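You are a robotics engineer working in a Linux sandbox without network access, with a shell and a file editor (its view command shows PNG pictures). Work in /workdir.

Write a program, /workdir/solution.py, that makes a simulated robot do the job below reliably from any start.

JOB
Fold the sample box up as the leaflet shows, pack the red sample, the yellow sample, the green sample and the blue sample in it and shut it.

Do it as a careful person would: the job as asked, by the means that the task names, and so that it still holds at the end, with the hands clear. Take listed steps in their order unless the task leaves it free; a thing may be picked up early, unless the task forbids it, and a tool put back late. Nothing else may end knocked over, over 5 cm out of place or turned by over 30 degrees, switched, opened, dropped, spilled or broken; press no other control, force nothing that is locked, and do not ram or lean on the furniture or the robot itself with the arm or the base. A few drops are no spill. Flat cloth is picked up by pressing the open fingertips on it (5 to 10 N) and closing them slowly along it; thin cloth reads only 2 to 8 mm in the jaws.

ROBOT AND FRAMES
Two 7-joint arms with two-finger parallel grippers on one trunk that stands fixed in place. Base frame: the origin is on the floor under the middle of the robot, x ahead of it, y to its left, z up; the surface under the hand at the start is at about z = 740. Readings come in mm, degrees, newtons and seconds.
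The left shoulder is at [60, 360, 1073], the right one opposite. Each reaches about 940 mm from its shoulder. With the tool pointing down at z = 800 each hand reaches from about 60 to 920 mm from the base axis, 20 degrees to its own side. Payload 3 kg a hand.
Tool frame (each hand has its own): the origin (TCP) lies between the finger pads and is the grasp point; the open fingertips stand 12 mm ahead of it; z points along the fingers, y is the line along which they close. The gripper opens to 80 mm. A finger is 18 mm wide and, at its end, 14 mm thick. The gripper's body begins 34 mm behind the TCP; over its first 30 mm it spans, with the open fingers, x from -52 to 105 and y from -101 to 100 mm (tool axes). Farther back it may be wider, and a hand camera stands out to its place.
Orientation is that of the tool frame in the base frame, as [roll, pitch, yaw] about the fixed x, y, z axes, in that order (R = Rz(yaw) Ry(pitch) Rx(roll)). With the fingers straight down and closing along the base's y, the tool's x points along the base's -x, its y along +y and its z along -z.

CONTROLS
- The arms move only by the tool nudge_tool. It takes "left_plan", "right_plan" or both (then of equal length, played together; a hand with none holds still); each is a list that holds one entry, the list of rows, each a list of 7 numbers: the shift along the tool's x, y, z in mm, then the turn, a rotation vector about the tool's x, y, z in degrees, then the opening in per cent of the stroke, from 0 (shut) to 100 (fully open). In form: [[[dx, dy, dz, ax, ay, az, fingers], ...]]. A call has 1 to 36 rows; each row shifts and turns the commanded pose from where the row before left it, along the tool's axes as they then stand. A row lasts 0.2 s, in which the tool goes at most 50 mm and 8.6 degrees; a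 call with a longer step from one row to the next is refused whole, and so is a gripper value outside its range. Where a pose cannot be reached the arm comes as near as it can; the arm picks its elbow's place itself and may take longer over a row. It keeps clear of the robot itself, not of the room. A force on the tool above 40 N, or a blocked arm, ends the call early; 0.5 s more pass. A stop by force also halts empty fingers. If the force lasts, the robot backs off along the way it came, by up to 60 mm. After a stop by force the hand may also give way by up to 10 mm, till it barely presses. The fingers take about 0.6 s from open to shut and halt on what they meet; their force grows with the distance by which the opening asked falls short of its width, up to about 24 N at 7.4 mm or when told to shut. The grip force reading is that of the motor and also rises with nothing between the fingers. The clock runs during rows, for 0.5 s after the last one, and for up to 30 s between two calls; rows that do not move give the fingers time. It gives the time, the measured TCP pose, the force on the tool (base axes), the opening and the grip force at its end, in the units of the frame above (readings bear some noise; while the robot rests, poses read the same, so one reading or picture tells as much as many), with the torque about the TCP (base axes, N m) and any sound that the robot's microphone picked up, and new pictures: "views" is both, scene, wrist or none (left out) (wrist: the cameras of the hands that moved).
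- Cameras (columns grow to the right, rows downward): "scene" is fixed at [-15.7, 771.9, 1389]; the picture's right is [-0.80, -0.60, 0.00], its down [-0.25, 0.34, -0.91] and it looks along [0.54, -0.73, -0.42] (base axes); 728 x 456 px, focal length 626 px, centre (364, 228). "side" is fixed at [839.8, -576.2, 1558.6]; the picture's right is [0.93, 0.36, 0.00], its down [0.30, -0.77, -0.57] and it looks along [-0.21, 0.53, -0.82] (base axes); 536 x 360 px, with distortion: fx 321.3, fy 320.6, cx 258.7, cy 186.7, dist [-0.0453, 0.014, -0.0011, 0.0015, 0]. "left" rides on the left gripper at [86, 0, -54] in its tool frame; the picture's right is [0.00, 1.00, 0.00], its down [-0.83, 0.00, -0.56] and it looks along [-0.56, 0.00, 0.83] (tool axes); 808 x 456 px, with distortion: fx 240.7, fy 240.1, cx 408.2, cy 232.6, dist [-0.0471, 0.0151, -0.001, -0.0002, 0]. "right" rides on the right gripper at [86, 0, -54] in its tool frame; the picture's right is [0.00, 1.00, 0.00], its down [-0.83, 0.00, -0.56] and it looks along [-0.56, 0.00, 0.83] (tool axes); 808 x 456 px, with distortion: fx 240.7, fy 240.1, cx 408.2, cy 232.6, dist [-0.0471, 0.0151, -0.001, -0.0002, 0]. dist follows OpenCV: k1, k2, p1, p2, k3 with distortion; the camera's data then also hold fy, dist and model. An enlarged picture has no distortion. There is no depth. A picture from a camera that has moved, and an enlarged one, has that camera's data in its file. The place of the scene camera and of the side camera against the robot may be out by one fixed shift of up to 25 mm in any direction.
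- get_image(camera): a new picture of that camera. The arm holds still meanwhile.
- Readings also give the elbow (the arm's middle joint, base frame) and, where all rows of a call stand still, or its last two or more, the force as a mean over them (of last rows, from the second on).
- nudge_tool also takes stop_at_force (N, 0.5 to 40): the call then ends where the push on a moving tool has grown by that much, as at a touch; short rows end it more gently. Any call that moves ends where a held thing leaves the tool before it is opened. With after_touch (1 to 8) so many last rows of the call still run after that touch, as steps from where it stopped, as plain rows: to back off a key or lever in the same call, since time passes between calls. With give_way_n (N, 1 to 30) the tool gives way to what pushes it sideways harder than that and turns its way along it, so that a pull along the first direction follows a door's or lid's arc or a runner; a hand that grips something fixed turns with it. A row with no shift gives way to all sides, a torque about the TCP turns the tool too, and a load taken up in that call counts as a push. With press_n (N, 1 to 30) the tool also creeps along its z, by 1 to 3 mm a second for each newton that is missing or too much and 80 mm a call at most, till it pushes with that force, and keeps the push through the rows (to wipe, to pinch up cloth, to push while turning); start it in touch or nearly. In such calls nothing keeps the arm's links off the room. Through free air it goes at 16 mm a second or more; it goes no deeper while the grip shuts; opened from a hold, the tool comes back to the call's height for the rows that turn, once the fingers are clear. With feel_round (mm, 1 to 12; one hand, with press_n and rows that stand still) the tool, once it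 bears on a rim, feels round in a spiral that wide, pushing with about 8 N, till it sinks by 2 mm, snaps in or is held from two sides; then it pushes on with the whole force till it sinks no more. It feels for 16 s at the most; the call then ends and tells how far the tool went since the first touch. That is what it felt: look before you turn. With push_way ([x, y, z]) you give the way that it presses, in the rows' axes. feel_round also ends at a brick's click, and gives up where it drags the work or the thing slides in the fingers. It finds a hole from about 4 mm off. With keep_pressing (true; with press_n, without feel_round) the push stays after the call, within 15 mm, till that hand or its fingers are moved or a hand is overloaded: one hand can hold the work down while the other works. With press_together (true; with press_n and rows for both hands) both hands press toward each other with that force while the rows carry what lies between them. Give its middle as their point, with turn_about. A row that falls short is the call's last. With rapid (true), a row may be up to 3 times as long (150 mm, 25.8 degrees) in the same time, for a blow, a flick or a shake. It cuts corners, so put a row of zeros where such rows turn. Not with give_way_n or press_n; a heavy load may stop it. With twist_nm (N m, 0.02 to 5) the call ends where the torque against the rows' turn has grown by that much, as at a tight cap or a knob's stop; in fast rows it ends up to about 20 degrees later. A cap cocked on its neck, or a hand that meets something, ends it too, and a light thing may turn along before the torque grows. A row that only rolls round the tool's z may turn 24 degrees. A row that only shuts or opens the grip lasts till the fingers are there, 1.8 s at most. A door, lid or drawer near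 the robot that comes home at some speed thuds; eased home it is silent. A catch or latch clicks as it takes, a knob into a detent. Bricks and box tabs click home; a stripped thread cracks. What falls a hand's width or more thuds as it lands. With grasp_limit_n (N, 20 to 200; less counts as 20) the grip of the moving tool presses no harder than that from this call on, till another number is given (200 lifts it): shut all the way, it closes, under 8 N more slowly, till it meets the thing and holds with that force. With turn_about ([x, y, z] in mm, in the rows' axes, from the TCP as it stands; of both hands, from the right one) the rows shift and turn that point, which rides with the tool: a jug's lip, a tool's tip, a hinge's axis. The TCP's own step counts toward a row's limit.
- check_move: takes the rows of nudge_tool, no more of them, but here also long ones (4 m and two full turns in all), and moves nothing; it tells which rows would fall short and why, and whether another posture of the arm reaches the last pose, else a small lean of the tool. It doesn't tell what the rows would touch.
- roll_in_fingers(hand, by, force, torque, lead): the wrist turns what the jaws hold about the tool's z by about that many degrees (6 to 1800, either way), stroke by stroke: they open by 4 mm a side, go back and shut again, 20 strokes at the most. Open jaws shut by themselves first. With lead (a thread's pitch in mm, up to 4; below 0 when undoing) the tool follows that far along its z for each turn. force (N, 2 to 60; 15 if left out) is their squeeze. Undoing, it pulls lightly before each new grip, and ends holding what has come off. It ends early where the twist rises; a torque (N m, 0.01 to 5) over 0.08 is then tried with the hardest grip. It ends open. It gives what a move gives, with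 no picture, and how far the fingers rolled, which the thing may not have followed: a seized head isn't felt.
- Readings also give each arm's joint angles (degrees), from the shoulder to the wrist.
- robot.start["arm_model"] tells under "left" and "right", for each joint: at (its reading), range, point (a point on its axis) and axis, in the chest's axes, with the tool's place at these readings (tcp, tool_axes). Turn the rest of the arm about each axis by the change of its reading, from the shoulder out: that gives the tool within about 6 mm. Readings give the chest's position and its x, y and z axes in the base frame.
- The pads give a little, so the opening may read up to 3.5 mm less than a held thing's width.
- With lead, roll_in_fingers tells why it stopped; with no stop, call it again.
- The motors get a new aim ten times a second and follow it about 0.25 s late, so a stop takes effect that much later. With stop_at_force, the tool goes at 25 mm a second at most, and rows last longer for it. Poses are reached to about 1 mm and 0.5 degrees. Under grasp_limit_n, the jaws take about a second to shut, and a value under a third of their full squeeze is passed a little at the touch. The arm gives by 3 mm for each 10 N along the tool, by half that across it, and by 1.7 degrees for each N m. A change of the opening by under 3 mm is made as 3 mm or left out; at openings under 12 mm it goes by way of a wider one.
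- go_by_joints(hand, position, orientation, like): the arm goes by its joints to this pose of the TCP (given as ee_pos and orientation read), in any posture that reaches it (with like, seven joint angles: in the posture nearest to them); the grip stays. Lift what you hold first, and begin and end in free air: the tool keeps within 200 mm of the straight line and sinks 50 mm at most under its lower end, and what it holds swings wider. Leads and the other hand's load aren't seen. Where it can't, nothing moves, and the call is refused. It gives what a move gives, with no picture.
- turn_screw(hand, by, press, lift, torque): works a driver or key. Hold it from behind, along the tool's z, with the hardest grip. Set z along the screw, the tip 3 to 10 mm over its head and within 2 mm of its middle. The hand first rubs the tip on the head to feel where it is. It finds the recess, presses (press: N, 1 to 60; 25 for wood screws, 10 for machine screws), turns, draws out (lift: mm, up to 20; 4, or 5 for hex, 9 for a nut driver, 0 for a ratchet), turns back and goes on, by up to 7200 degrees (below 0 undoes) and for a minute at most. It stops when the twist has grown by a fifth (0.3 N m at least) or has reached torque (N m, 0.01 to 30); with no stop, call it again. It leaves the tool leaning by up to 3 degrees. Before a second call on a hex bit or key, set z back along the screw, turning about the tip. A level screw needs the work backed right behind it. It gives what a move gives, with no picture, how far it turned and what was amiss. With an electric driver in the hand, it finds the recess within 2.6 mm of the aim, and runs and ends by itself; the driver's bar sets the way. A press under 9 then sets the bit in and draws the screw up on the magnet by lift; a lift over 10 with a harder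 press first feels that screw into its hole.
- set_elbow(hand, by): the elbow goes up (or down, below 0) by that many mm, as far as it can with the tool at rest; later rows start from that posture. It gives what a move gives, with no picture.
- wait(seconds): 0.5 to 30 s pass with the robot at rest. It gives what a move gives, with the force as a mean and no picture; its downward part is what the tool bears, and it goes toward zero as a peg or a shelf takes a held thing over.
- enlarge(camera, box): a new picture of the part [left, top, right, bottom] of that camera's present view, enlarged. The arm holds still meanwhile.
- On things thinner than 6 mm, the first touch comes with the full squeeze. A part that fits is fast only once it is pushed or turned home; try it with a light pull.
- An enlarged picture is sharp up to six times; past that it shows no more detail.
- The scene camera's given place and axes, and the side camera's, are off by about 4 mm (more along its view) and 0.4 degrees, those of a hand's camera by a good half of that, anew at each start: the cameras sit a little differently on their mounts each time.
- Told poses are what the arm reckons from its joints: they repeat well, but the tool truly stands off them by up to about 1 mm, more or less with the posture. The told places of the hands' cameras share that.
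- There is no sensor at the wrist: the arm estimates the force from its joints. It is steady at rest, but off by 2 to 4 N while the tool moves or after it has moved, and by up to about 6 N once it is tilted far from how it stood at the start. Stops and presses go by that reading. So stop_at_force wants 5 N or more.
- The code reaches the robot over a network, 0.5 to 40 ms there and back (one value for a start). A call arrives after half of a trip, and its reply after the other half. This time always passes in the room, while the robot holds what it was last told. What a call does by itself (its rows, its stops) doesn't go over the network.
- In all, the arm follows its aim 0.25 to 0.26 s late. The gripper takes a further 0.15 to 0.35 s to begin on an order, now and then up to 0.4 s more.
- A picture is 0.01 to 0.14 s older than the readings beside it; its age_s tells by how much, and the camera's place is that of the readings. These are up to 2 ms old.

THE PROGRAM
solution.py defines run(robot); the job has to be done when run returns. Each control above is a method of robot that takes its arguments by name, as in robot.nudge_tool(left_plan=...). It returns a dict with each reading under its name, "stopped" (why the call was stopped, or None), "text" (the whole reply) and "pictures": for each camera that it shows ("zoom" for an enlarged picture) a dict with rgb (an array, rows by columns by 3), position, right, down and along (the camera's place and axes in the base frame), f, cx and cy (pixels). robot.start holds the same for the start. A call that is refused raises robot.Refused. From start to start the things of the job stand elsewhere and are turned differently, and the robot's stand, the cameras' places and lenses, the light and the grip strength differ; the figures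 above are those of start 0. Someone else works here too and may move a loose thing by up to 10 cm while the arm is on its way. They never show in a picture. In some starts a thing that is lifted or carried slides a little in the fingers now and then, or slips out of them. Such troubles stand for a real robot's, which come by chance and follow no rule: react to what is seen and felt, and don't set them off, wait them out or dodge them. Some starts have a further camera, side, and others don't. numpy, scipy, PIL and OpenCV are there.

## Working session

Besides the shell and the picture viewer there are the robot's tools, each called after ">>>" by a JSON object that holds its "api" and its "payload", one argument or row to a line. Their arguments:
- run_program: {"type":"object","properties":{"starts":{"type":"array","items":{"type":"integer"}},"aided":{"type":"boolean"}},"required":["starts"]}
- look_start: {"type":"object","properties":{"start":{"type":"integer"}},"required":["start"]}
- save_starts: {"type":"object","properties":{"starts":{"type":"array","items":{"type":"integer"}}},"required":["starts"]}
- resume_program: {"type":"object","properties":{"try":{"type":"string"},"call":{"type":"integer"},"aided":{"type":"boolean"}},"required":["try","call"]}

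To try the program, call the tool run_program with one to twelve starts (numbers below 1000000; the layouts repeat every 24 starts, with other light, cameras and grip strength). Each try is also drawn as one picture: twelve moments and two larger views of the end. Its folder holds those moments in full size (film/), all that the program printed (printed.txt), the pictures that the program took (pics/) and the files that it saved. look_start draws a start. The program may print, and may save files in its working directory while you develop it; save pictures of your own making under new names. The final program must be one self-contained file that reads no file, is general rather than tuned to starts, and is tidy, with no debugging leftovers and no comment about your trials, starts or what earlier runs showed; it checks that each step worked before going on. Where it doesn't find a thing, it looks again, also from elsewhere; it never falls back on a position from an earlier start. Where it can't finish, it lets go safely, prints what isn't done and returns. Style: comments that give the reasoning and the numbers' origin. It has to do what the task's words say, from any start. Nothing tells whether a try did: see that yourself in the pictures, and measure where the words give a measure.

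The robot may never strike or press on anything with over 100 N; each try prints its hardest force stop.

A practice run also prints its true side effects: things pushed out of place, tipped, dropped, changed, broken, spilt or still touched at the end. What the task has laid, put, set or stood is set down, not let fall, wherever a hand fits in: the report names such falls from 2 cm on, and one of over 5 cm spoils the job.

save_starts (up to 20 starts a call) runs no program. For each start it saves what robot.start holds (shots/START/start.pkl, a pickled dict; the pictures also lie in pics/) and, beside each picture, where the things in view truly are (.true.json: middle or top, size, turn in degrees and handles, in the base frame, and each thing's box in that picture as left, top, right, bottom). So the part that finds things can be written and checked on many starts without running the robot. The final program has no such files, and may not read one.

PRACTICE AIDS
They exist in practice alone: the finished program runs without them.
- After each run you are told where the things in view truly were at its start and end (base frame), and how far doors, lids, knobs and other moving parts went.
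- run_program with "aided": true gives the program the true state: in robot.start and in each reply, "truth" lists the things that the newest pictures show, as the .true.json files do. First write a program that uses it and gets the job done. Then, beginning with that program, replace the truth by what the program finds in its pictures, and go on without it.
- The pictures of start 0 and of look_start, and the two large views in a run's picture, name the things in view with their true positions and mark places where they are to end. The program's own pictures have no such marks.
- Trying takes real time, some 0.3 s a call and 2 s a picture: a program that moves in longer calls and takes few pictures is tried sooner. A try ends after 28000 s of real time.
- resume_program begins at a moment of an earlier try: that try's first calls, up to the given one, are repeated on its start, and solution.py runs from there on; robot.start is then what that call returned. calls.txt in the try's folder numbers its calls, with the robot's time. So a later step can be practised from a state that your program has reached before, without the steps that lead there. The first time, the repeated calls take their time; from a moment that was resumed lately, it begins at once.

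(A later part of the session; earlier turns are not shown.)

```bash
cd /workdir; cat src/50_samples.py src/55_table.py
```

```text
# ---------------------------------------------------------------------------
# The samples: U-shaped covers, painted outside and grey inside
# ---------------------------------------------------------------------------

HUES = {"red": 355, "yellow": 47, "green": 141, "blue": 212}  # in packing order
SAMPLE_LENGTH, SAMPLE_WIDTH, SAMPLE_HEIGHT = 72.0, 25.0, 31.0
MIDDLE = SAMPLE_HEIGHT / 2 * Z


def make_shell():
    """A cover's painted faces as quadrilaterals: its walls and round back, then its rims."""
    half = [(30, 12.5, 0), (33, 12.2, 6), (34.5, 11.8, 21), (36, 8.5, 26.5), (36, 3, 30)]
    outer = np.array(half + [(x, -y, z) for x, y, z in reversed(half)])
    inner, other_end = outer * (1, 0.82, 0.92), vec(-1, 1, 1)
    ribs = [(inner * other_end, outer * other_end), (outer * other_end, outer), (outer, inner)]
    faces = [(a[k], b[k], b[k + 1], a[k + 1]) for a, b in ribs for k in range(len(outer) - 1)]
    faces += [(a * other_end, a, b, b * other_end) for a, b in ((inner[0], outer[0]), (outer[-1], inner[-1]))]
    return np.array(faces)


SHELL = make_shell()


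class Sample:
    """A sample's place: the middle of its foot in the base frame, and its long axis.

    One that has fallen may also slope along that axis and be rolled about it, both
    about its middle.
    """

    def __init__(self, foot, yaw, slope=0.0, roll=0.0):
        self.foot, self.yaw, self.slope, self.roll = np.asarray(foot, float), yaw, slope, roll
        self.axes = rot(Z, yaw) @ rot(Y, slope)

    def to_base(self, points):
        return (np.asarray(points, float) - MIDDLE) @ self.axes.T + MIDDLE + self.foot

    def covers(self, points):
        local = (points - self.foot) @ rot(Z, self.yaw)
        return np.any(np.all(np.abs(local[:, :2]) < (SAMPLE_LENGTH / 2 - 1, SAMPLE_WIDTH / 2 - 1), 1))

    def faces(self, grow=1.0):
        return self.to_base(MIDDLE + grow * (SHELL - MIDDLE) @ rot(X, self.roll).T)

    def outline(self, view, grow=1.0):
        return cv2.convexHull(view.project(self.faces(grow)).reshape(-1, 2).astype(np.float32))[:, 0]

    def moved(self, step):
        """Shifted along, across and up, then turned in yaw, slope and roll."""
        return Sample(self.foot + rot(Z, self.yaw) @ step[:3], *(step[3:] + (self.yaw, self.slope, self.roll)))

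    def reversed(self):
        """The same place, counted from the other end."""
        return Sample(self.foot, self.yaw + 180, -self.slope, -self.roll)


def paint_votes(view, name, box):
    """For each pixel, how well it suits this sample's paint and how well its lining, from -1 to 1.

    The limits part the paints from their look-alikes: the tan table and the brown cut
    edges (yellow), the pale green bench next door, and the floor, half as bright as blue.
    The lining has a tenth more blue than red, which card has not, even in shade.
    """
    hue, saturation, value = cv2.split(cv2.cvtColor(view.colour, cv2.COLOR_RGB2HSV))
    red, green, blue = cv2.split(view.colour)
    limits = {"red": (14, 0.35, 0.25), "yellow": (14, 0.48, 0.45), "green": (28, 0.33, 0.25), "blue": (14, 0.38, 0.55)}
    paints = {other: (np.abs(wrap(hue - HUES[other])) < spread) & (saturation > vivid) & (value > bright)
              for other, (spread, vivid, bright) in limits.items()}
    lining = (blue > 1.06 * red) & (blue > 1.02 * green) & (saturation < 0.33) & (value < 0.7)
    rays = view.rays(lattice(np.arange(2, view.width, 4), np.arange(2, view.height, 4)))
    standing = [solid for solid in box.solids() if solid[1][2, 2] < 0.95]
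    hand, wall = (np.kron(view.first_hit(rays, solids)[0].reshape(view.height // 4, -1) >= 0, np.ones((4, 4), bool))
                  for solids in (view.hands, standing))
    votes = np.full((view.height, view.width, 2), -1, np.float32)
    votes[np.any(list(paints.values()), 0) | (green < 0.42) | hand | wall] = 0
    votes[lining & ~hand] = (-0.5, 1)
    votes[paints[name]] = (1, -0.3)
    return votes


def votes_inside(votes, polygons):
    """The votes within these polygons, weighted by how much of each pixel they cover."""
    corners = np.reshape(polygons, (-1, 2))
    if not len(corners):
        return np.zeros((1, 1, 2))
    low = np.maximum(np.floor(corners.min(0)).astype(int) - 2, 0)
    high = np.minimum(np.ceil(corners.max(0)).astype(int) + 3, votes.shape[1::-1])
    if np.any(high <= low):
        return np.zeros((1, 1, 2))
    fine = 4  # drawn this much finer than the pixels
    cover = np.zeros(((high - low) * fine)[::-1], np.uint8)
    for polygon in np.round((np.asarray(polygons) - low + 0.5) * fine - 0.5).astype(np.int32):
        cv2.fillConvexPoly(cover, polygon, 255)
    cover = cv2.resize(cover, tuple(int(n) for n in high - low), interpolation=cv2.INTER_AREA)
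    return cover[..., None] / np.float32(255) * votes[low[1]:high[1], low[0]:high[0]]


def sample_score(sample, views, votes):
    """Paint is due where its outer faces show, lining where only inner ones do."""
    score, shell = 0.0, sample.faces()
    for view, v in zip(views, votes):
        faces = view.project(shell)
        one, other = faces[:, 2] - faces[:, 0], faces[:, 3] - faces[:, 1]
        paint, lining = votes_inside(v, faces[one[:, 0] * other[:, 1] > one[:, 1] * other[:, 0]]).sum((0, 1))
        score += paint - lining + votes_inside(v, faces)[..., 1].sum()
    return score


def likeness(sample, views, votes, showing):
    """Share of the outline that looks as it should, less the paint just outside it.

    A view counts if it shows such paint at all, or if it should show this sample.
    """
    area = spilt = 0.0
    for view, v, shows in zip(views, votes, showing):
        inner, outer = (votes_inside(v, [sample.outline(view, grow)])[..., 0] for grow in (1.0, 1.35))
        if shows or inner.max() > 0 or view.sees([sample.foot + MIDDLE])[0]:
            area += cv2.contourArea(sample.outline(view))
            spilt += outer[outer > 0].sum() - inner[inner > 0].sum()
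    return (sample_score(sample, views, votes) - 2 * spilt) / area if area else 0.0


def fit_sample(guesses, views, votes, floor, resting):
    """Move and turn the best of these guesses until it explains the most pixels."""
    def rated(sample):
        gap = sample.faces()[..., 2].min() - floor(sample.foot)
        if resting or gap < 0:
            sample = sample.moved(vec(0, 0, -gap, 0, 0, 0))
        return sample_score(sample, views, votes), sample

    steps = np.diag([1.0, 1, 1, 2, 3, 5])[[0, 1, 3] if resting else range(6)]
    best = max(map(rated, guesses), key=lambda r: r[0])
    for size in (6, 3, 1.5, 0.7, 0.35):
        for _ in range(8):
            trial = max((rated(best[1].moved(s * size * step)) for step in steps for s in (-1, 1)),
                        key=lambda r: r[0])
            if trial[0] <= best[0]:
                break
            best = trial
    return best[1]


def paint_patches(view, votes, level, plausible):
    """Patches of paint: their size, the foot of a sample there, and the way up its line of sight."""
    paint = cv2.dilate((votes[..., 0] > 0).astype(np.uint8), np.ones((3, 3)))
    _, _, stats, middles = cv2.connectedComponentsWithStats(paint)
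    eye, patches = view.pose()[0], []
    for area, ray in zip(stats[1:, cv2.CC_STAT_AREA], view.rays(middles)[1:]):
        depth = (level + MIDDLE[2] - eye[2]) / ray[2]
        foot = eye + depth * ray - MIDDLE
        # Upside down, a sample shows little more paint than its thin rims.
        big = depth > 0 and area * (depth / view.focal[0]) ** 2 > 150
        if big and plausible(foot):
            patches.append((area, foot, ray / ray[2]))
    return patches


def largest(patches):
    """The feet and ways up of the four largest patches that lie apart."""
    patches = sorted(patches, key=lambda patch: -patch[0])
    return [(foot, up) for k, (_, foot, up) in enumerate(patches)
            if all(np.linalg.norm(foot - larger[1]) > 20 for larger in patches[:k])][:4]


def find_sample(name, views, box, level, plausible):
    """The sample that fits this paint best at a plausible place, or None."""
    def floor(foot):
        return level + CARD * np.all(np.abs(box.from_base(foot)[:2]) < (HALF_U, HALF_V))

    def consider(guesses, resting, handicap):
        fit = fit_sample(guesses, views, votes, floor, resting)
        if plausible(fit.foot):
            rated.append((likeness(fit, views, votes, shown) - handicap, fit))

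    votes = [paint_votes(view, name, box) for view in views]
    shown = [paint_patches(view, v, level, plausible) for view, v in zip(views, votes)]
    patches, yaws = largest(sum(shown, [])), range(0, 180, 20)
    # Half hidden by a finger or a wall, a sample still rates 0.35.
    rated = [(0.3, None)]
    for foot, _ in patches:
        consider([Sample(foot, yaw) for yaw in yaws], True, 0.0)
    if max(rating for rating, _ in rated) < 0.8:
        # It may have fallen over, or onto something; only two views tell the height.
        for (foot, up), roll in product(patches, (0, 90, 180, 270)):
            if roll:
                consider([Sample(foot, yaw, 0, roll) for yaw in yaws], True, 0.06)
            if len(views) > 1:
                consider([Sample(foot + height * up, yaw, slope, roll) for height, yaw, slope
                          in product((15, 30), yaws, (-35, 0, 35))], False, 0.18)
    return max(rated, key=lambda r: r[0])[1]
# ---------------------------------------------------------------------------
# The table: where it is bare, and how high the things on it may stand
# ---------------------------------------------------------------------------

CELL = 4.0
GRID_X, GRID_Y = np.arange(240, 1140, CELL), np.arange(-860, 660, CELL)
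GRID = np.stack(np.meshgrid(GRID_X, GRID_Y, indexing="ij"), -1)


def cells(points):
    """Index of the grid cell under each point."""
    index = np.round((np.asarray(points)[..., :2] - GRID[0, 0]) / CELL).astype(int)
    return np.clip(index[..., 0], 0, len(GRID_X) - 1), np.clip(index[..., 1], 0, len(GRID_Y) - 1)


def disc(radius):
    reach = np.arange(-int(radius / CELL), int(radius / CELL) + 1) * CELL
    return (np.hypot(*np.meshgrid(reach, reach)) <= radius + 0.5).astype(np.uint8)


class Table:
    """The job's own table top: its front edge, its two ends and a map of heights."""

    def __init__(self, views, box):
        self.views, self.level = views, box["z"]
        self.ground = np.dstack([GRID, np.full(GRID.shape[:2], self.level)])
        self.seen = [v.sees(self.ground.reshape(-1, 3)).reshape(GRID.shape[:2]) for v in views]
        self.colours = [lookup(cv2.GaussianBlur(v.colour, (0, 0), 1.0), v.project(self.ground)) for v in views]
        flat = box.from_base(self.ground.reshape(-1, 3)) * vec(1, 1, 0)
        blank = in_blank(flat).reshape(GRID.shape[:2])
        self.blank = ndimage.binary_dilation(blank, disc(12))
        # What lies round the blank is mostly table, which gives the table's colour.
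        self.own = self.like(ndimage.binary_dilation(blank, disc(28)) & ~self.blank)
        middle = np.abs(GRID_Y - box["y"]) < 300
        first = GRID_X[self.own.argmax(0)][middle & self.own.any(0)]
        self.edge = np.percentile(first, 30)
        # Across the table, the top runs on for as long as a fifth of a 200 mm band is bare,
        # but for gaps of a sample's length.
        band = (GRID_X > self.edge + 40) & (GRID_X < self.edge + 240)
        bare = (self.own | self.blank)[band].mean(0) > 0.2
        runs = ndimage.label(ndimage.binary_closing(bare, np.ones(int(SAMPLE_LENGTH / CELL))))[0]
        along = GRID_Y[runs == runs[cells(box.origin)[1]]]
        self.right_end, self.left_end = along[0], along[-1]
        self.heights = None

    def like(self, patch):
        """Cells that some view shows in this patch's tint; shade changes only the brightness."""
        tints = [np.log((c[..., [0, 2]] + 0.01) / (c[..., [1]] + 0.01)) for c in self.colours]
        known = [t[patch & seen] for t, seen in zip(tints, self.seen)]
        if not sum(len(k) for k in known):
            return np.zeros_like(patch)
        tint = np.median(np.concatenate(known), 0)
        return np.any([ndimage.binary_opening(seen & (np.linalg.norm(t - tint, axis=2) < 0.055)
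                                              & (c[..., 1] > 0.35), np.ones((2, 2)))
                       for t, c, seen in zip(tints, self.colours, self.seen)], 0)

    def holds(self, point, margin=0.0):
        return point[0] > self.edge + margin and self.right_end + margin < point[1] < self.left_end - margin

    def map_heights(self, samples):
        """Heights of everything but the box and the samples, which move."""
        x, y = GRID[..., 0], GRID[..., 1]
        beyond = self.like((y > self.left_end + 12) & (y < self.left_end + 28)
                           & (x > self.edge) & (x < self.edge + 300))
        bare = self.own | self.blank | (beyond & (y > self.left_end)) | (np.abs(y - self.left_end - 2) < 12)
        bare |= (x < self.edge + 10) & (y < self.left_end)  # in front of the table there is only floor
        for view, seen in zip(self.views, self.seen):
            hidden = np.zeros(view.pale.shape, np.uint8)
            for sample in samples:
                cv2.fillConvexPoly(hidden, np.round(sample.outline(view, 1.3)).astype(np.int32), 1)
            bare |= seen & (lookup(hidden, view.project(self.ground)) > 0) & (y < self.left_end + 20)
        taken = ndimage.binary_opening(~bare, np.ones((3, 3)))
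        # The samples' shadows leave specks.
        specks = ndimage.label(taken)[0]
        beside = np.any([np.linalg.norm(GRID - sample.foot[:2], axis=2) < 70 for sample in samples], 0)
        for label in np.unique(specks[beside & taken]):
            if np.sum(specks == label) * CELL ** 2 < 1200:
                taken[specks == label] = False
        # Tools and trays get 120 mm. Whatever hides the table for more than 160 mm is
        # taken for a leaflet: it leans back by 36 degrees and overhangs its stand.
        slope = np.zeros(taken.shape)
        for j in range(len(GRID_Y)):
            for run, in ndimage.find_objects(ndimage.label(taken[:, j] & (GRID_X > self.edge + 60))[0]):
                if (run.stop - run.start) * CELL > 160 and GRID_Y[j] > self.right_end:
                    behind = GRID_X[run.start:] - GRID_X[run.start]
                    slope[run.start:, j] = np.minimum(15 + 1.4 * behind, 290)
                    break
        fringe = ndimage.grey_dilation(slope, size=(1, 5))  # a leaflet's ragged side
        self.heights = np.where(slope > 0, slope, taken * np.where(fringe > 0, fringe, 120))
```

```bash
cd /workdir; cp -r src /tmp/src_final_1; cp solution.py /tmp/solution_final_1.py
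```

```text
(no output)
```

>>> {"api": "run_program", "payload": {
  "starts": [168,169,170,171,172,173,174,175,176,177,178,179]
}}

```text
start 168: the program ran to its end; ended at 1364 s after 628 calls; force stops 0; side effects: none; picture: runs/099_start168/film.png
truly, at the start (base frame, mm): sample box middle [660.0, -165.0, 741.0], turned 176.0 degrees; red sample middle [561.0, 61.0, 755.0], turned 115.0 degrees; sample box inside top [660.0, -167.0, 743.0], turned 176.0 degrees; yellow sample middle [805.0, 85.0, 755.0], turned 39.0 degrees; green sample middle [733.0, 71.0, 755.0], turned -105.0 degrees; blue sample middle [659.0, 139.0, 755.0], turned -146.0 degrees; leaflet middle [737.0, 410.0, 873.0], turned -90.0 degrees; sample box right back ear middle [540.0, -251.0, 741.0], turned to 0.0 degrees (shut 90.0, open 0.0); sample box right side middle [546.0, -158.0, 741.0], turned to 0.0 degrees (shut 90.0, open 0.0); piston needle middle [397.0, 310.0, 772.0], turned 90.0 degrees; piston needle middle [397.0, 260.0, 772.0], turned 90.0 degrees; sample box right lid wing middle [543.0, -344.0, 741.0], turned to 0.0 degrees (shut 90.0, open 0.0); blue bonnet middle [413.0, 390.0, 770.0], turned 90.0 degrees; piston needle middle [397.0, 210.0, 772.0], turned 90.0 degrees; sample box back wall middle [653.0, -260.0, 741.0], turned to -0.0 degrees (shut 90.0, open 0.0); sample box right front ear middle [553.0, -61.0, 741.0], turned to -0.0 degrees (shut 90.0, open 0.0)
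truly, at the end (base frame, mm): sample box middle [602.0, -188.0, 741.0], turned -179.0 degrees; red sample middle [643.0, -224.0, 758.0], turned -171.0 degrees; sample box inside top [602.0, -190.0, 743.0], turned -179.0 degrees; yellow sample middle [642.0, -166.0, 758.0], turned 1.0 degrees; green sample middle [566.0, -214.0, 758.0], turned -178.0 degrees; blue sample middle [566.0, -167.0, 758.0], turned -179.0 degrees; sample box lid middle [602.0, -195.0, 783.0], turned to 95.2 degrees (shut 90.0, open 0.0); sample box back wall middle [603.0, -261.0, 764.0], turned to 87.4 degrees (shut 90.0, open 0.0); sample box right back ear middle [538.0, -258.0, 764.0], turned to 90.0 degrees (shut 90.0, open 0.0); sample box wall top middle [601.0, -120.0, 787.0], turned to 86.4 degrees (shut 90.0, open 0.0); sample box right lid wing middle [517.0, -195.0, 766.0], turned to 95.1 degrees (shut 90.0, open 0.0); sample box right side middle [511.0, -190.0, 764.0], turned to 90.5 degrees (shut 90.0, open 0.0); sample box left back ear middle [670.0, -256.0, 764.0], turned to 89.8 degrees (shut 90.0, open 0.0); sample box left lid wing middle [688.0, -192.0, 766.0], turned to 95.3 degrees (shut 90.0, open 0.0); sample box inner wall middle [601.0, -124.0, 765.0], turned to 92.7 degrees (shut 90.0, open 0.0); sample box lid flap middle [602.0, -128.0, 762.0], turned to 84.4 degrees (shut 90.0, open 0.0)
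truly, parts that move: sample box right back ear turns from 90 (shut) to 0 (open) degrees: 0 at the start, -64.9 to 167.9 on the way, 90 at the end; sample box right side turns from 90 (shut) to 0 (open) degrees: 0 at the start, -0.2 to 156.5 on the way, 90.5 at the end; sample box right lid wing turns from 90 (shut) to 0 (open) degrees: 0 at the start, 0 to 160.1 on the way, 95.1 at the end; sample box back wall turns from 90 (shut) to 0 (open) degrees: -0 at the start, -0.6 to 90.6 on the way, 87.4 at the end; sample box right front ear turns from 90 (shut) to 0 (open) degrees: -0 at the start, -64.9 to 150.6 on the way, 89.6 at the end; sample box lid turns from 90 (shut) to 0 (open) degrees: 0 at the start, -4.9 to 95.2 on the way, 95.2 at the end; sample box lid flap turns from 90 (shut) to 0 (open) degrees: 0 at the start, 0 to 129.2 on the way, 84.4 at the end; sample box front wall turns from 90 (shut) to 0 (open) degrees: -0 at the start, -0 to 90.8 on the way, 89.4 at the end
The box is folded, packed and shut.

start 169: the program ran to its end; ended at 1500 s after 711 calls; force stops 0; side effects: none; picture: runs/099_start169/film.png
truly, at the start (base frame, mm): sample box middle [636.0, -224.0, 741.0], turned -170.0 degrees; red sample middle [534.0, 48.0, 755.0], turned -109.0 degrees; sample box inside top [636.0, -226.0, 743.0], turned -170.0 degrees; yellow sample middle [719.0, 42.0, 755.0], turned -178.0 degrees; green sample middle [640.0, 13.0, 755.0], turned 117.0 degrees; blue sample middle [730.0, 107.0, 755.0], turned -12.0 degrees; sample box right side middle [523.0, -244.0, 741.0], turned to 0.0 degrees (shut 90.0, open 0.0); sample box right front ear middle [507.0, -149.0, 741.0], turned to -0.0 degrees (shut 90.0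, open 0.0); sample box right back ear middle [539.0, -336.0, 741.0], turned to 0.0 degrees (shut 90.0, open 0.0); sample box front wall middle [619.0, -132.0, 741.0], turned to -0.0 degrees (shut 90.0, open 0.0); sample box back wall middle [652.0, -317.0, 741.0], turned to -0.0 degrees (shut 90.0, open 0.0); sample box right lid wing middle [565.0, -426.0, 741.0], turned to 0.0 degrees (shut 90.0, open 0.0); piston needle middle [397.0, 210.0, 772.0], turned 90.0 degrees; sample box wall top middle [615.0, -106.0, 741.0], turned to -0.0 degrees (shut 90.0, open 0.0); sample box inner wall middle [611.0, -81.0, 741.0], turned to 0.0 degrees (shut 90.0, open 0.0); piston needle middle [397.0, 260.0, 772.0], turned 90.0 degrees
truly, at the end (base frame, mm): sample box middle [601.0, -180.0, 741.0], turned -180.0 degrees; red sample middle [642.0, -205.0, 758.0], turned 180.0 degrees; sample box inside top [601.0, -182.0, 743.0], turned -180.0 degrees; yellow sample middle [637.0, -157.0, 758.0], turned -180.0 degrees; green sample middle [564.0, -205.0, 758.0], turned -180.0 degrees; blue sample middle [562.0, -156.0, 758.0], turned 180.0 degrees; sample box lid middle [601.0, -187.0, 783.0], turned to 94.8 degrees (shut 90.0, open 0.0); sample box back wall middle [602.0, -252.0, 764.0], turned to 87.9 degrees (shut 90.0, open 0.0); sample box right back ear middle [535.0, -248.0, 764.0], turned to 90.9 degrees (shut 90.0, open 0.0); sample box right lid wing middle [515.0, -185.0, 766.0], turned to 93.3 degrees (shut 90.0, open 0.0); sample box wall top middle [601.0, -111.0, 787.0], turned to 86.9 degrees (shut 90.0, open 0.0); sample box right side middle [510.0, -180.0, 764.0], turned to 90.0 degrees (shut 90.0, open 0.0); sample box left back ear middle [668.0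, -248.0, 764.0], turned to 89.4 degrees (shut 90.0, open 0.0); sample box left lid wing middle [686.0, -184.0, 766.0], turned to 96.7 degrees (shut 90.0, open 0.0); sample box inner wall middle [601.0, -115.0, 765.0], turned to 92.2 degrees (shut 90.0, open 0.0); sample box lid flap middle [601.0, -120.0, 762.0], turned to 84.9 degrees (shut 90.0, open 0.0)
truly, parts that move: sample box right side turns from 90 (shut) to 0 (open) degrees: 0 at the start, -0.4 to 151.9 on the way, 90 at the end; sample box right front ear turns from 90 (shut) to 0 (open) degrees: -0 at the start, -49.1 to 153.6 on the way, 89.6 at the end; sample box right back ear turns from 90 (shut) to 0 (open) degrees: 0 at the start, -49 to 166.5 on the way, 90.9 at the end; sample box front wall turns from 90 (shut) to 0 (open) degrees: -0 at the start, -0 to 90.7 on the way, 89.4 at the end; sample box back wall turns from 90 (shut) to 0 (open) degrees: -0 at the start, -0.1 to 90.6 on the way, 87.9 at the end; sample box right lid wing turns from 90 (shut) to 0 (open) degrees: 0 at the start, 0 to 157.2 on the way, 93.3 at the end; sample box wall top turns from 90 (shut) to 0 (open) degrees: -0 at the start, -0.1 to 98.1 on the way, 86.9 at the end; sample box inner wall turns from 90 (shut) to 0 (open) degrees: 0 at the start, -0.5 to 107.9 on the way, 92.2 at the end
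The box is folded, packed and shut.

start 170: the program ran to its end; ended at 1561 s after 788 calls; force stops 1, the hardest at 40 N; side effects: none; picture: runs/099_start170/film.png
truly, at the start (base frame, mm): sample box middle [629.0, -302.0, 741.0], turned -164.0 degrees; red sample middle [556.0, 10.0, 755.0], turned -87.0 degrees; sample box inside top [630.0, -304.0, 743.0], turned -164.0 degrees; yellow sample middle [594.0, -89.0, 755.0], turned 4.0 degrees; green sample middle [769.0, -119.0, 755.0], turned 101.0 degrees; blue sample middle [848.0, -84.0, 755.0], turned 35.0 degrees; leaflet middle [737.0, 310.0, 873.0], turned -90.0 degrees; sample box right back ear middle [546.0, -424.0, 741.0], turned to 0.0 degrees (shut 90.0, open 0.0); sample box right side middle [520.0, -334.0, 741.0], turned to 0.0 degrees (shut 90.0, open 0.0); sample box back wall middle [656.0, -393.0, 741.0], turned to -0.0 degrees (shut 90.0, open 0.0); sample box right lid wing middle [581.0, -510.0, 741.0], turned to 0.0 degrees (shut 90.0, open 0.0); sample box lid middle [680.0, -478.0, 741.0], turned to -0.0 degrees (shut 90.0, open 0.0); sample box right front ear middle [493.0, -241.0, 741.0], turned to -0.0 degrees (shut 90.0, open 0.0); piston needle middle [397.0, 160.0, 772.0], turned 90.0 degrees; piston needle middle [397.0, 210.0, 772.0], turned 90.0 degrees; sample box front wall middle [603.0, -211.0, 741.0], turned to -0.0 degrees (shut 90.0, open 0.0)
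truly, at the end (base frame, mm): sample box middle [598.0, -230.0, 741.0], turned -180.0 degrees; red sample middle [638.0, -255.0, 758.0], turned 179.0 degrees; sample box inside top [598.0, -232.0, 743.0], turned -180.0 degrees; yellow sample middle [637.0, -208.0, 758.0], turned 0.0 degrees; green sample middle [562.0, -255.0, 758.0], turned 180.0 degrees; blue sample middle [564.0, -210.0, 758.0], turned 0.0 degrees; sample box lid middle [598.0, -236.0, 783.0], turned to 94.2 degrees (shut 90.0, open 0.0); sample box back wall middle [598.0, -302.0, 764.0], turned to 88.6 degrees (shut 90.0, open 0.0); sample box right back ear middle [532.0, -299.0, 764.0], turned to 89.5 degrees (shut 90.0, open 0.0); sample box wall top middle [598.0, -161.0, 787.0], turned to 84.7 degrees (shut 90.0, open 0.0); sample box right lid wing middle [513.0, -234.0, 766.0], turned to 95.8 degrees (shut 90.0, open 0.0); sample box left back ear middle [664.0, -297.0, 764.0], turned to 93.2 degrees (shut 90.0, open 0.0); sample box right side middle [506.0, -230.0, 764.0], turned to 89.6 degrees (shut 90.0, open 0.0); sample box left lid wing middle [684.0, -234.0, 766.0], turned to 94.7 degrees (shut 90.0, open 0.0); sample box inner wall middle [598.0, -165.0, 765.0], turned to 94.4 degrees (shut 90.0, open 0.0); sample box lid flap middle [598.0, -169.0, 762.0], turned to 85.6 degrees (shut 90.0, open 0.0)
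truly, parts that move: sample box right back ear turns from 90 (shut) to 0 (open) degrees: 0 at the start, -37.1 to 164.1 on the way, 89.5 at the end; sample box right side turns from 90 (shut) to 0 (open) degrees: 0 at the start, -0.2 to 148.8 on the way, 89.6 at the end; sample box back wall turns from 90 (shut) to 0 (open) degrees: -0 at the start, -0.1 to 90.6 on the way, 88.6 at the end; sample box right lid wing turns from 90 (shut) to 0 (open) degrees: 0 at the start, 0 to 161.2 on the way, 95.8 at the end; sample box lid turns from 90 (shut) to 0 (open) degrees: -0 at the start, -1.4 to 94.2 on the way, 94.2 at the end; sample box right front ear turns from 90 (shut) to 0 (open) degrees: -0 at the start, -37.1 to 151.8 on the way, 89.6 at the end; sample box front wall turns from 90 (shut) to 0 (open) degrees: -0 at the start, -0 to 90.8 on the way, 89.4 at the end; sample box wall top turns from 90 (shut) to 0 (open) degrees: -0 at the start, -0.1 to 98.8 on the way, 84.7 at the end
moving the green sample: stopped in row 16 (right hand): the force on the tool passed its limit at 40 N (the readings are from after the stop); the commanded pose is now the measured one
The box is folded, packed and shut.

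start 171: the program ran to its end; ended at 1529 s after 719 calls; force stops 0; side effects: none; picture: runs/099_start171/film.png
truly, at the start (base frame, mm): sample box middle [643.0, -192.0, 741.0], turned 156.0 degrees; red sample middle [565.0, -1.0, 755.0], turned -180.0 degrees; sample box inside top [642.0, -193.0, 743.0], turned 156.0 degrees; yellow sample middle [761.0, 11.0, 755.0], turned 35.0 degrees; green sample middle [755.0, 111.0, 755.0], turned 13.0 degrees; blue sample middle [595.0, 72.0, 755.0], turned 128.0 degrees; piston needle middle [397.0, 210.0, 772.0], turned 90.0 degrees; piston needle middle [397.0, 260.0, 772.0], turned 90.0 degrees; piston needle middle [397.0, 310.0, 772.0], turned 90.0 degrees; valve spring middle [349.0, 210.0, 760.0], turned 90.0 degrees; sample box right lid wing middle [471.0, -318.0, 741.0], turned to 0.0 degrees (shut 90.0, open 0.0); sample box right back ear middle [500.0, -230.0, 741.0], turned to 0.0 degrees (shut 90.0, open 0.0); valve spring middle [349.0, 260.0, 760.0], turned 90.0 degrees; needle stand middle [373.0, 260.0, 757.0], turned -90.0 degrees; sample box lid middle [567.0, -359.0, 741.0], turned to -0.0 degrees (shut 90.0, open 0.0); sample box back wall middle [604.0, -277.0, 741.0], turned to -0.0 degrees (shut 90.0, open 0.0)
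truly, at the end (base frame, mm): sample box middle [602.0, -186.0, 741.0], turned -179.0 degrees; red sample middle [642.0, -210.0, 758.0], turned 0.0 degrees; sample box inside top [602.0, -187.0, 743.0], turned -179.0 degrees; yellow sample middle [643.0, -161.0, 758.0], turned 0.0 degrees; green sample middle [562.0, -210.0, 758.0], turned 1.0 degrees; blue sample middle [563.0, -165.0, 758.0], turned -180.0 degrees; sample box lid middle [602.0, -193.0, 785.0], turned to 93.8 degrees (shut 90.0, open 0.0); sample box back wall middle [603.0, -258.0, 764.0], turned to 87.3 degrees (shut 90.0, open 0.0); sample box right back ear middle [537.0, -255.0, 764.0], turned to 89.7 degrees (shut 90.0, open 0.0); sample box right lid wing middle [517.0, -191.0, 768.0], turned to 94.9 degrees (shut 90.0, open 0.0); sample box wall top middle [601.0, -117.0, 787.0], turned to 86.7 degrees (shut 90.0, open 0.0); sample box left back ear middle [669.0, -253.0, 764.0], turned to 89.8 degrees (shut 90.0, open 0.0); sample box right side middle [511.0, -187.0, 764.0], turned to 90.5 degrees (shut 90.0, open 0.0); sample box left lid wing middle [688.0, -189.0, 768.0], turned to 94.7 degrees (shut 90.0, open 0.0); sample box lid flap middle [601.0, -125.0, 766.0], turned to 85.8 degrees (shut 90.0, open 0.0); sample box inner wall middle [601.0, -121.0, 765.0], turned to 92.3 degrees (shut 90.0, open 0.0)
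truly, parts that move: sample box right lid wing turns from 90 (shut) to 0 (open) degrees: 0 at the start, 0 to 159.8 on the way, 94.9 at the end; sample box right back ear turns from 90 (shut) to 0 (open) degrees: 0 at the start, -66.2 to 165.3 on the way, 89.7 at the end; sample box lid turns from 90 (shut) to 0 (open) degrees: -0 at the start, -2.7 to 93.8 on the way, 93.8 at the end; sample box back wall turns from 90 (shut) to 0 (open) degrees: -0 at the start, -0.8 to 90.6 on the way, 87.3 at the end; sample box lid flap turns from 90 (shut) to 0 (open) degrees: 0 at the start, 0 to 129.5 on the way, 85.8 at the end; sample box left lid wing turns from 90 (shut) to 0 (open) degrees: 0 at the start, 0 to 159.5 on the way, 94.7 at the end; sample box left back ear turns from 90 (shut) to 0 (open) degrees: 0 at the start, -33.9 to 170.3 on the way, 89.8 at the end; sample box right side turns from 90 (shut) to 0 (open) degrees: 0 at the start, -0.1 to 156.9 on the way, 90.5 at the end
The box is folded, packed and shut.

start 172: the program ran to its end; ended at 1481 s after 715 calls; force stops 0; side effects: none; picture: runs/099_start172/film.png
truly, at the start (base frame, mm): sample box middle [725.0, -115.0, 741.0], turned -167.0 degrees; red sample middle [603.0, 107.0, 755.0], turned -53.0 degrees; sample box inside top [725.0, -117.0, 743.0], turned -167.0 degrees; yellow sample middle [762.0, 138.0, 755.0], turned -68.0 degrees; green sample middle [630.0, 212.0, 755.0], turned 126.0 degrees; blue sample middle [922.0, 167.0, 755.0], turned -140.0 degrees; sample box right back ear middle [636.0, -233.0, 741.0], turned to 0.0 degrees (shut 90.0, open 0.0); sample box right lid wing middle [667.0, -320.0, 741.0], turned to 0.0 degrees (shut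 90.0, open 0.0); sample box right side middle [614.0, -142.0, 741.0], turned to 0.0 degrees (shut 90.0, open 0.0); sample box back wall middle [747.0, -207.0, 741.0], turned to -0.0 degrees (shut 90.0, open 0.0); sample box lid middle [767.0, -294.0, 741.0], turned to -0.0 degrees (shut 90.0, open 0.0); piston needle middle [447.0, 360.0, 772.0], turned 90.0 degrees; piston needle middle [447.0, 310.0, 772.0], turned 90.0 degrees; piston needle middle [447.0, 410.0, 772.0], turned 90.0 degrees; sample box lid flap middle [787.0, -376.0, 741.0], turned to 0.0 degrees (shut 90.0, open 0.0); leaflet middle [787.0, 510.0, 873.0], turned -90.0 degrees
truly, at the end (base frame, mm): sample box middle [622.0, -154.0, 741.0], turned -179.0 degrees; red sample middle [659.0, -183.0, 758.0], turned 0.0 degrees; sample box inside top [622.0, -155.0, 743.0], turned -179.0 degrees; yellow sample middle [661.0, -133.0, 758.0], turned 0.0 degrees; green sample middle [584.0, -180.0, 758.0], turned -179.0 degrees; blue sample middle [587.0, -133.0, 758.0], turned -179.0 degrees; sample box lid middle [623.0, -161.0, 784.0], turned to 94.8 degrees (shut 90.0, open 0.0); sample box back wall middle [623.0, -226.0, 764.0], turned to 87.4 degrees (shut 90.0, open 0.0); sample box right back ear middle [557.0, -223.0, 764.0], turned to 90.1 degrees (shut 90.0, open 0.0); sample box wall top middle [622.0, -85.0, 787.0], turned to 84.9 degrees (shut 90.0, open 0.0); sample box right lid wing middle [537.0, -159.0, 767.0], turned to 94.6 degrees (shut 90.0, open 0.0); sample box right side middle [531.0, -155.0, 764.0], turned to 90.1 degrees (shut 90.0, open 0.0); sample box left back ear middle [689.0, -221.0, 764.0], turned to 89.9 degrees (shut 90.0, open 0.0); sample box left lid wing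 middle [708.0, -158.0, 767.0], turned to 96.1 degrees (shut 90.0, open 0.0); sample box lid flap middle [622.0, -94.0, 763.0], turned to 84.9 degrees (shut 90.0, open 0.0); sample box inner wall middle [622.0, -89.0, 765.0], turned to 94.1 degrees (shut 90.0, open 0.0)
truly, parts that move: sample box right back ear turns from 90 (shut) to 0 (open) degrees: 0 at the start, -62.8 to 167.6 on the way, 90.1 at the end; sample box right lid wing turns from 90 (shut) to 0 (open) degrees: 0 at the start, 0 to 159.3 on the way, 94.6 at the end; sample box right side turns from 90 (shut) to 0 (open) degrees: 0 at the start, -1.3 to 155.8 on the way, 90.1 at the end; sample box back wall turns from 90 (shut) to 0 (open) degrees: -0 at the start, -0.3 to 90.6 on the way, 87.4 at the end; sample box lid turns from 90 (shut) to 0 (open) degrees: -0 at the start, -4.4 to 94.8 on the way, 94.8 at the end; sample box lid flap turns from 90 (shut) to 0 (open) degrees: 0 at the start, 0 to 132 on the way, 84.9 at the end; sample box inner wall turns from 90 (shut) to 0 (open) degrees: 0 at the start, 0 to 110.4 on the way, 94.1 at the end; sample box right front ear turns from 90 (shut) to 0 (open) degrees: -0 at the start, -62.8 to 153 on the way, 89.6 at the end
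The box is folded, packed and shut.

start 173: the program ran to its end; ended at 1510 s after 716 calls; force stops 0; side effects: none; picture: runs/099_start173/film.png
truly, at the start (base frame, mm): sample box middle [679.0, -192.0, 741.0], turned -170.0 degrees; red sample middle [829.0, -5.0, 755.0], turned -24.0 degrees; sample box inside top [679.0, -193.0, 743.0], turned -170.0 degrees; yellow sample middle [731.0, 60.0, 755.0], turned 165.0 degrees; green sample middle [731.0, 161.0, 755.0], turned -9.0 degrees; blue sample middle [842.0, 92.0, 755.0], turned -96.0 degrees; piston needle middle [447.0, 260.0, 772.0], turned 90.0 degrees; piston needle middle [447.0, 310.0, 772.0], turned 90.0 degrees; piston needle middle [447.0, 360.0, 772.0], turned 90.0 degrees; needle stand middle [423.0, 310.0, 757.0], turned -90.0 degrees; sample box right back ear middle [583.0, -304.0, 741.0], turned to 0.0 degrees (shut 90.0, open 0.0); sample box right side middle [567.0, -211.0, 741.0], turned to 0.0 degrees (shut 90.0, open 0.0); leaflet middle [787.0, 460.0, 873.0], turned -90.0 degrees; blue bonnet middle [463.0, 440.0, 770.0], turned 90.0 degrees; sample box right lid wing middle [609.0, -393.0, 741.0], turned to 0.0 degrees (shut 90.0, open 0.0); sample box back wall middle [695.0, -285.0, 741.0], turned to -0.0 degrees (shut 90.0, open 0.0)
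truly, at the end (base frame, mm): sample box middle [621.0, -180.0, 741.0], turned -180.0 degrees; red sample middle [663.0, -215.0, 758.0], turned 8.0 degrees; sample box inside top [621.0, -181.0, 743.0], turned -180.0 degrees; yellow sample middle [658.0, -156.0, 758.0], turned 180.0 degrees; green sample middle [580.0, -203.0, 758.0], turned 0.0 degrees; blue sample middle [585.0, -157.0, 758.0], turned 1.0 degrees; sample box lid middle [621.0, -187.0, 786.0], turned to 93.5 degrees (shut 90.0, open 0.0); sample box back wall middle [622.0, -252.0, 764.0], turned to 87.3 degrees (shut 90.0, open 0.0); sample box right back ear middle [556.0, -249.0, 764.0], turned to 89.9 degrees (shut 90.0, open 0.0); sample box right lid wing middle [535.0, -185.0, 769.0], turned to 93.1 degrees (shut 90.0, open 0.0); sample box wall top middle [621.0, -111.0, 787.0], turned to 86.3 degrees (shut 90.0, open 0.0); sample box right side middle [530.0, -180.0, 764.0], turned to 90.6 degrees (shut 90.0, open 0.0); sample box left back ear middle [688.0, -248.0, 764.0], turned to 89.4 degrees (shut 90.0, open 0.0); sample box lid flap middle [621.0, -120.0, 767.0], turned to 86.1 degrees (shut 90.0, open 0.0); sample box left lid wing middle [706.0, -184.0, 769.0], turned to 96.8 degrees (shut 90.0, open 0.0); sample box inner wall middle [621.0, -115.0, 765.0], turned to 92.8 degrees (shut 90.0, open 0.0)
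truly, parts that move: sample box right back ear turns from 90 (shut) to 0 (open) degrees: 0 at the start, -62.2 to 168.8 on the way, 89.9 at the end; sample box right side turns from 90 (shut) to 0 (open) degrees: 0 at the start, -0.3 to 155.7 on the way, 90.6 at the end; sample box right lid wing turns from 90 (shut) to 0 (open) degrees: 0 at the start, 0 to 156.8 on the way, 93.1 at the end; sample box back wall turns from 90 (shut) to 0 (open) degrees: -0 at the start, -0.1 to 90.6 on the way, 87.3 at the end; sample box lid turns from 90 (shut) to 0 (open) degrees: -0 at the start, -4.1 to 93.5 on the way, 93.5 at the end; sample box right front ear turns from 90 (shut) to 0 (open) degrees: -0 at the start, -62.3 to 155.2 on the way, 89.6 at the end; sample box inner wall turns from 90 (shut) to 0 (open) degrees: 0 at the start, 0 to 108.7 on the way, 92.8 at the end; sample box left back ear turns from 90 (shut) to 0 (open) degrees: 0 at the start, -64.3 to 165.7 on the way, 89.4 at the end
The box is folded, packed and shut.

start 174: the program ran to its end; ended at 1524 s after 743 calls; force stops 0; side effects: none; picture: runs/099_start174/film.png
truly, at the start (base frame, mm): sample box middle [663.0, -309.0, 741.0], turned 165.0 degrees; red sample middle [542.0, 30.0, 755.0], turned -165.0 degrees; sample box inside top [663.0, -310.0, 743.0], turned 165.0 degrees; yellow sample middle [631.0, 20.0, 755.0], turned -38.0 degrees; green sample middle [535.0, -83.0, 755.0], turned -81.0 degrees; blue sample middle [639.0, -72.0, 755.0], turned 135.0 degrees; piston needle middle [397.0, 110.0, 772.0], turned 90.0 degrees; piston needle middle [397.0, 160.0, 772.0], turned 90.0 degrees; piston needle middle [397.0, 210.0, 772.0], turned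 90.0 degrees; valve spring middle [349.0, 110.0, 760.0], turned 90.0 degrees; valve spring middle [349.0, 160.0, 760.0], turned 90.0 degrees; needle stand middle [373.0, 160.0, 757.0], turned -90.0 degrees; valve spring middle [349.0, 210.0, 760.0], turned 90.0 degrees; blue bonnet middle [413.0, 290.0, 770.0], turned 90.0 degrees; sample box right side middle [553.0, -279.0, 741.0], turned to 0.0 degrees (shut 90.0, open 0.0); sample box right back ear middle [529.0, -370.0, 741.0], turned to 0.0 degrees (shut 90.0, open 0.0)
truly, at the end (base frame, mm): sample box middle [601.0, -228.0, 741.0], turned -180.0 degrees; red sample middle [641.0, -250.0, 758.0], turned 180.0 degrees; sample box inside top [601.0, -230.0, 743.0], turned -180.0 degrees; yellow sample middle [638.0, -206.0, 758.0], turned -180.0 degrees; green sample middle [564.0, -250.0, 758.0], turned 0.0 degrees; blue sample middle [562.0, -205.0, 758.0], turned 180.0 degrees; sample box lid middle [601.0, -235.0, 785.0], turned to 94.1 degrees (shut 90.0, open 0.0); sample box back wall middle [601.0, -301.0, 764.0], turned to 87.3 degrees (shut 90.0, open 0.0); sample box right back ear middle [535.0, -297.0, 764.0], turned to 89.5 degrees (shut 90.0, open 0.0); sample box right lid wing middle [515.0, -233.0, 768.0], turned to 93.8 degrees (shut 90.0, open 0.0); sample box wall top middle [601.0, -160.0, 787.0], turned to 89.5 degrees (shut 90.0, open 0.0); sample box right side middle [510.0, -229.0, 764.0], turned to 90.0 degrees (shut 90.0, open 0.0); sample box left back ear middle [668.0, -297.0, 764.0], turned to 89.4 degrees (shut 90.0, open 0.0); sample box left lid wing middle [687.0, -233.0, 768.0], turned to 95.7 degrees (shut 90.0, open 0.0); sample box lid flap middle [601.0, -168.0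, 765.0], turned to 85.5 degrees (shut 90.0, open 0.0); sample box inner wall middle [601.0, -164.0, 764.0], turned to 89.6 degrees (shut 90.0, open 0.0)
truly, parts that move: sample box right side turns from 90 (shut) to 0 (open) degrees: 0 at the start, -0.6 to 154.8 on the way, 90 at the end; sample box right back ear turns from 90 (shut) to 0 (open) degrees: 0 at the start, -59.2 to 166.3 on the way, 89.5 at the end; sample box right front ear turns from 90 (shut) to 0 (open) degrees: -0 at the start, -59.2 to 150.1 on the way, 89.6 at the end; sample box back wall turns from 90 (shut) to 0 (open) degrees: -0 at the start, -0.1 to 90.6 on the way, 87.3 at the end; sample box front wall turns from 90 (shut) to 0 (open) degrees: -0 at the start, -0 to 90.9 on the way, 89.3 at the end; sample box lid turns from 90 (shut) to 0 (open) degrees: -0 at the start, -4.3 to 94.1 on the way, 94.1 at the end; sample box left back ear turns from 90 (shut) to 0 (open) degrees: 0 at the start, -43.9 to 167.8 on the way, 89.4 at the end; sample box left side turns from 90 (shut) to 0 (open) degrees: 0 at the start, 0 to 150.6 on the way, 89.5 at the end
The box is folded, packed and shut.

start 175: the program ran to its end; ended at 1495 s after 692 calls; force stops 0; side effects: none; picture: runs/099_start175/film.png
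truly, at the start (base frame, mm): sample box middle [676.0, -297.0, 741.0], turned 155.0 degrees; red sample middle [578.0, -58.0, 755.0], turned 93.0 degrees; sample box inside top [675.0, -298.0, 743.0], turned 155.0 degrees; yellow sample middle [649.0, 12.0, 755.0], turned -105.0 degrees; green sample middle [805.0, 23.0, 755.0], turned -130.0 degrees; blue sample middle [795.0, -80.0, 755.0], turned 176.0 degrees; piston needle middle [397.0, 110.0, 772.0], turned 90.0 degrees; piston needle middle [397.0, 160.0, 772.0], turned 90.0 degrees; sample box right back ear middle [533.0, -334.0, 741.0], turned to 0.0 degrees (shut 90.0, open 0.0); piston needle middle [397.0, 210.0, 772.0], turned 90.0 degrees; sample box right side middle [573.0, -249.0, 741.0], turned to 0.0 degrees (shut 90.0, open 0.0); sample box right lid wing middle [504.0, -422.0, 741.0], turned to 0.0 degrees (shut 90.0, open 0.0); valve spring middle [349.0, 110.0, 760.0], turned 90.0 degrees; valve spring middle [349.0, 160.0, 760.0], turned 90.0 degrees; needle stand middle [373.0, 160.0, 757.0], turned -90.0 degrees; blue bonnet middle [413.0, 290.0, 770.0], turned 90.0 degrees
truly, at the end (base frame, mm): sample box middle [601.0, -227.0, 741.0], turned -179.0 degrees; red sample middle [640.0, -253.0, 758.0], turned 0.0 degrees; sample box inside top [601.0, -229.0, 743.0], turned -179.0 degrees; yellow sample middle [642.0, -206.0, 758.0], turned -179.0 degrees; green sample middle [565.0, -252.0, 758.0], turned -179.0 degrees; blue sample middle [563.0, -206.0, 758.0], turned -180.0 degrees; sample box lid middle [601.0, -234.0, 784.0], turned to 94.6 degrees (shut 90.0, open 0.0); sample box back wall middle [601.0, -300.0, 764.0], turned to 87.4 degrees (shut 90.0, open 0.0);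 sample box right back ear middle [535.0, -296.0, 764.0], turned to 89.8 degrees (shut 90.0, open 0.0); sample box right lid wing middle [515.0, -233.0, 767.0], turned to 93.6 degrees (shut 90.0, open 0.0); sample box wall top middle [600.0, -159.0, 787.0], turned to 86.6 degrees (shut 90.0, open 0.0); sample box right side middle [509.0, -228.0, 764.0], turned to 90.3 degrees (shut 90.0, open 0.0); sample box left back ear middle [667.0, -295.0, 764.0], turned to 89.4 degrees (shut 90.0, open 0.0); sample box left lid wing middle [685.0, -231.0, 767.0], turned to 97.8 degrees (shut 90.0, open 0.0); sample box lid flap middle [600.0, -167.0, 764.0], turned to 85.1 degrees (shut 90.0, open 0.0); sample box inner wall middle [600.0, -162.0, 765.0], turned to 92.5 degrees (shut 90.0, open 0.0)
truly, parts that move: sample box right back ear turns from 90 (shut) to 0 (open) degrees: 0 at the start, -51 to 168.5 on the way, 89.8 at the end; sample box right side turns from 90 (shut) to 0 (open) degrees: 0 at the start, -0.1 to 152.4 on the way, 90.3 at the end; sample box right lid wing turns from 90 (shut) to 0 (open) degrees: 0 at the start, 0 to 157.8 on the way, 93.6 at the end; sample box back wall turns from 90 (shut) to 0 (open) degrees: -0 at the start, -0.9 to 90.6 on the way, 87.4 at the end; sample box right front ear turns from 90 (shut) to 0 (open) degrees: -0 at the start, -51 to 154.5 on the way, 89.6 at the end; sample box lid turns from 90 (shut) to 0 (open) degrees: -0 at the start, -4.9 to 94.6 on the way, 94.6 at the end; sample box left back ear turns from 90 (shut) to 0 (open) degrees: 0 at the start, -64.5 to 167.1 on the way, 89.4 at the end; sample box left side turns from 90 (shut) to 0 (open) degrees: 0 at the start, 0 to 156.5 on the way, 90.4 at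 the end
The box is folded, packed and shut.

start 176: the program ran to its end; ended at 1488 s after 694 calls; force stops 0; side effects: none; picture: runs/099_start176/film.png
truly, at the start (base frame, mm): sample box middle [650.0, -245.0, 741.0], turned -169.0 degrees; red sample middle [660.0, 96.0, 755.0], turned 15.0 degrees; sample box inside top [650.0, -247.0, 743.0], turned -169.0 degrees; yellow sample middle [591.0, -15.0, 755.0], turned -133.0 degrees; green sample middle [753.0, -14.0, 755.0], turned -131.0 degrees; blue sample middle [871.0, 40.0, 755.0], turned 45.0 degrees; sample box right side middle [538.0, -266.0, 741.0], turned to 0.0 degrees (shut 90.0, open 0.0); sample box right front ear middle [520.0, -171.0, 741.0], turned to -0.0 degrees (shut 90.0, open 0.0); sample box right back ear middle [555.0, -358.0, 741.0], turned to 0.0 degrees (shut 90.0, open 0.0); piston needle middle [397.0, 210.0, 772.0], turned 90.0 degrees; sample box front wall middle [633.0, -152.0, 741.0], turned to -0.0 degrees (shut 90.0, open 0.0); sample box wall top middle [628.0, -127.0, 741.0], turned to -0.0 degrees (shut 90.0, open 0.0); leaflet middle [737.0, 410.0, 873.0], turned -90.0 degrees; piston needle middle [397.0, 260.0, 772.0], turned 90.0 degrees; sample box inner wall middle [623.0, -102.0, 741.0], turned to 0.0 degrees (shut 90.0, open 0.0); sample box back wall middle [667.0, -338.0, 741.0], turned to -0.0 degrees (shut 90.0, open 0.0)
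truly, at the end (base frame, mm): sample box middle [600.0, -188.0, 741.0], turned 180.0 degrees; red sample middle [640.0, -210.0, 758.0], turned -1.0 degrees; sample box inside top [600.0, -190.0, 743.0], turned 180.0 degrees; yellow sample middle [639.0, -165.0, 758.0], turned -180.0 degrees; green sample middle [566.0, -229.0, 758.0], turned -172.0 degrees; blue sample middle [563.0, -166.0, 758.0], turned 0.0 degrees; sample box lid middle [600.0, -195.0, 785.0], turned to 94.0 degrees (shut 90.0, open 0.0); sample box back wall middle [600.0, -260.0, 764.0], turned to 87.4 degrees (shut 90.0, open 0.0); sample box right back ear middle [534.0, -256.0, 764.0], turned to 90.2 degrees (shut 90.0, open 0.0); sample box wall top middle [600.0, -119.0, 787.0], turned to 87.3 degrees (shut 90.0, open 0.0); sample box right lid wing middle [514.0, -192.0, 768.0], turned to 94.0 degrees (shut 90.0, open 0.0); sample box right side middle [508.0, -188.0, 764.0], turned to 90.1 degrees (shut 90.0, open 0.0); sample box left back ear middle [666.0, -256.0, 764.0], turned to 90.1 degrees (shut 90.0, open 0.0); sample box left lid wing middle [685.0, -193.0, 768.0], turned to 95.7 degrees (shut 90.0, open 0.0); sample box lid flap middle [600.0, -128.0, 765.0], turned to 85.6 degrees (shut 90.0, open 0.0); sample box inner wall middle [600.0, -123.0, 765.0], turned to 91.8 degrees (shut 90.0, open 0.0)
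truly, parts that move: sample box right side turns from 90 (shut) to 0 (open) degrees: 0 at the start, -0.1 to 151.2 on the way, 90.1 at the end; sample box right front ear turns from 90 (shut) to 0 (open) degrees: -0 at the start, -46.7 to 149.9 on the way, 89.6 at the end; sample box right back ear turns from 90 (shut) to 0 (open) degrees: 0 at the start, -46.6 to 166.2 on the way, 90.2 at the end; sample box front wall turns from 90 (shut) to 0 (open) degrees: -0 at the start, -0 to 90.9 on the way, 89.3 at the end; sample box wall top turns from 90 (shut) to 0 (open) degrees: -0 at the start, -0.1 to 98.7 on the way, 87.3 at the end; sample box inner wall turns from 90 (shut) to 0 (open) degrees: 0 at the start, -0.7 to 107.3 on the way, 91.8 at the end; sample box back wall turns from 90 (shut) to 0 (open) degrees: -0 at the start, -0.4 to 90.7 on the way, 87.4 at the end; sample box right lid wing turns from 90 (shut) to 0 (open) degrees: 0 at the start, 0 to 158.4 on the way, 94 at the end
The box is folded, packed and shut.

start 177: the program ran to its end; ended at 1447 s after 695 calls; force stops 0; side effects: none; picture: runs/099_start177/film.png
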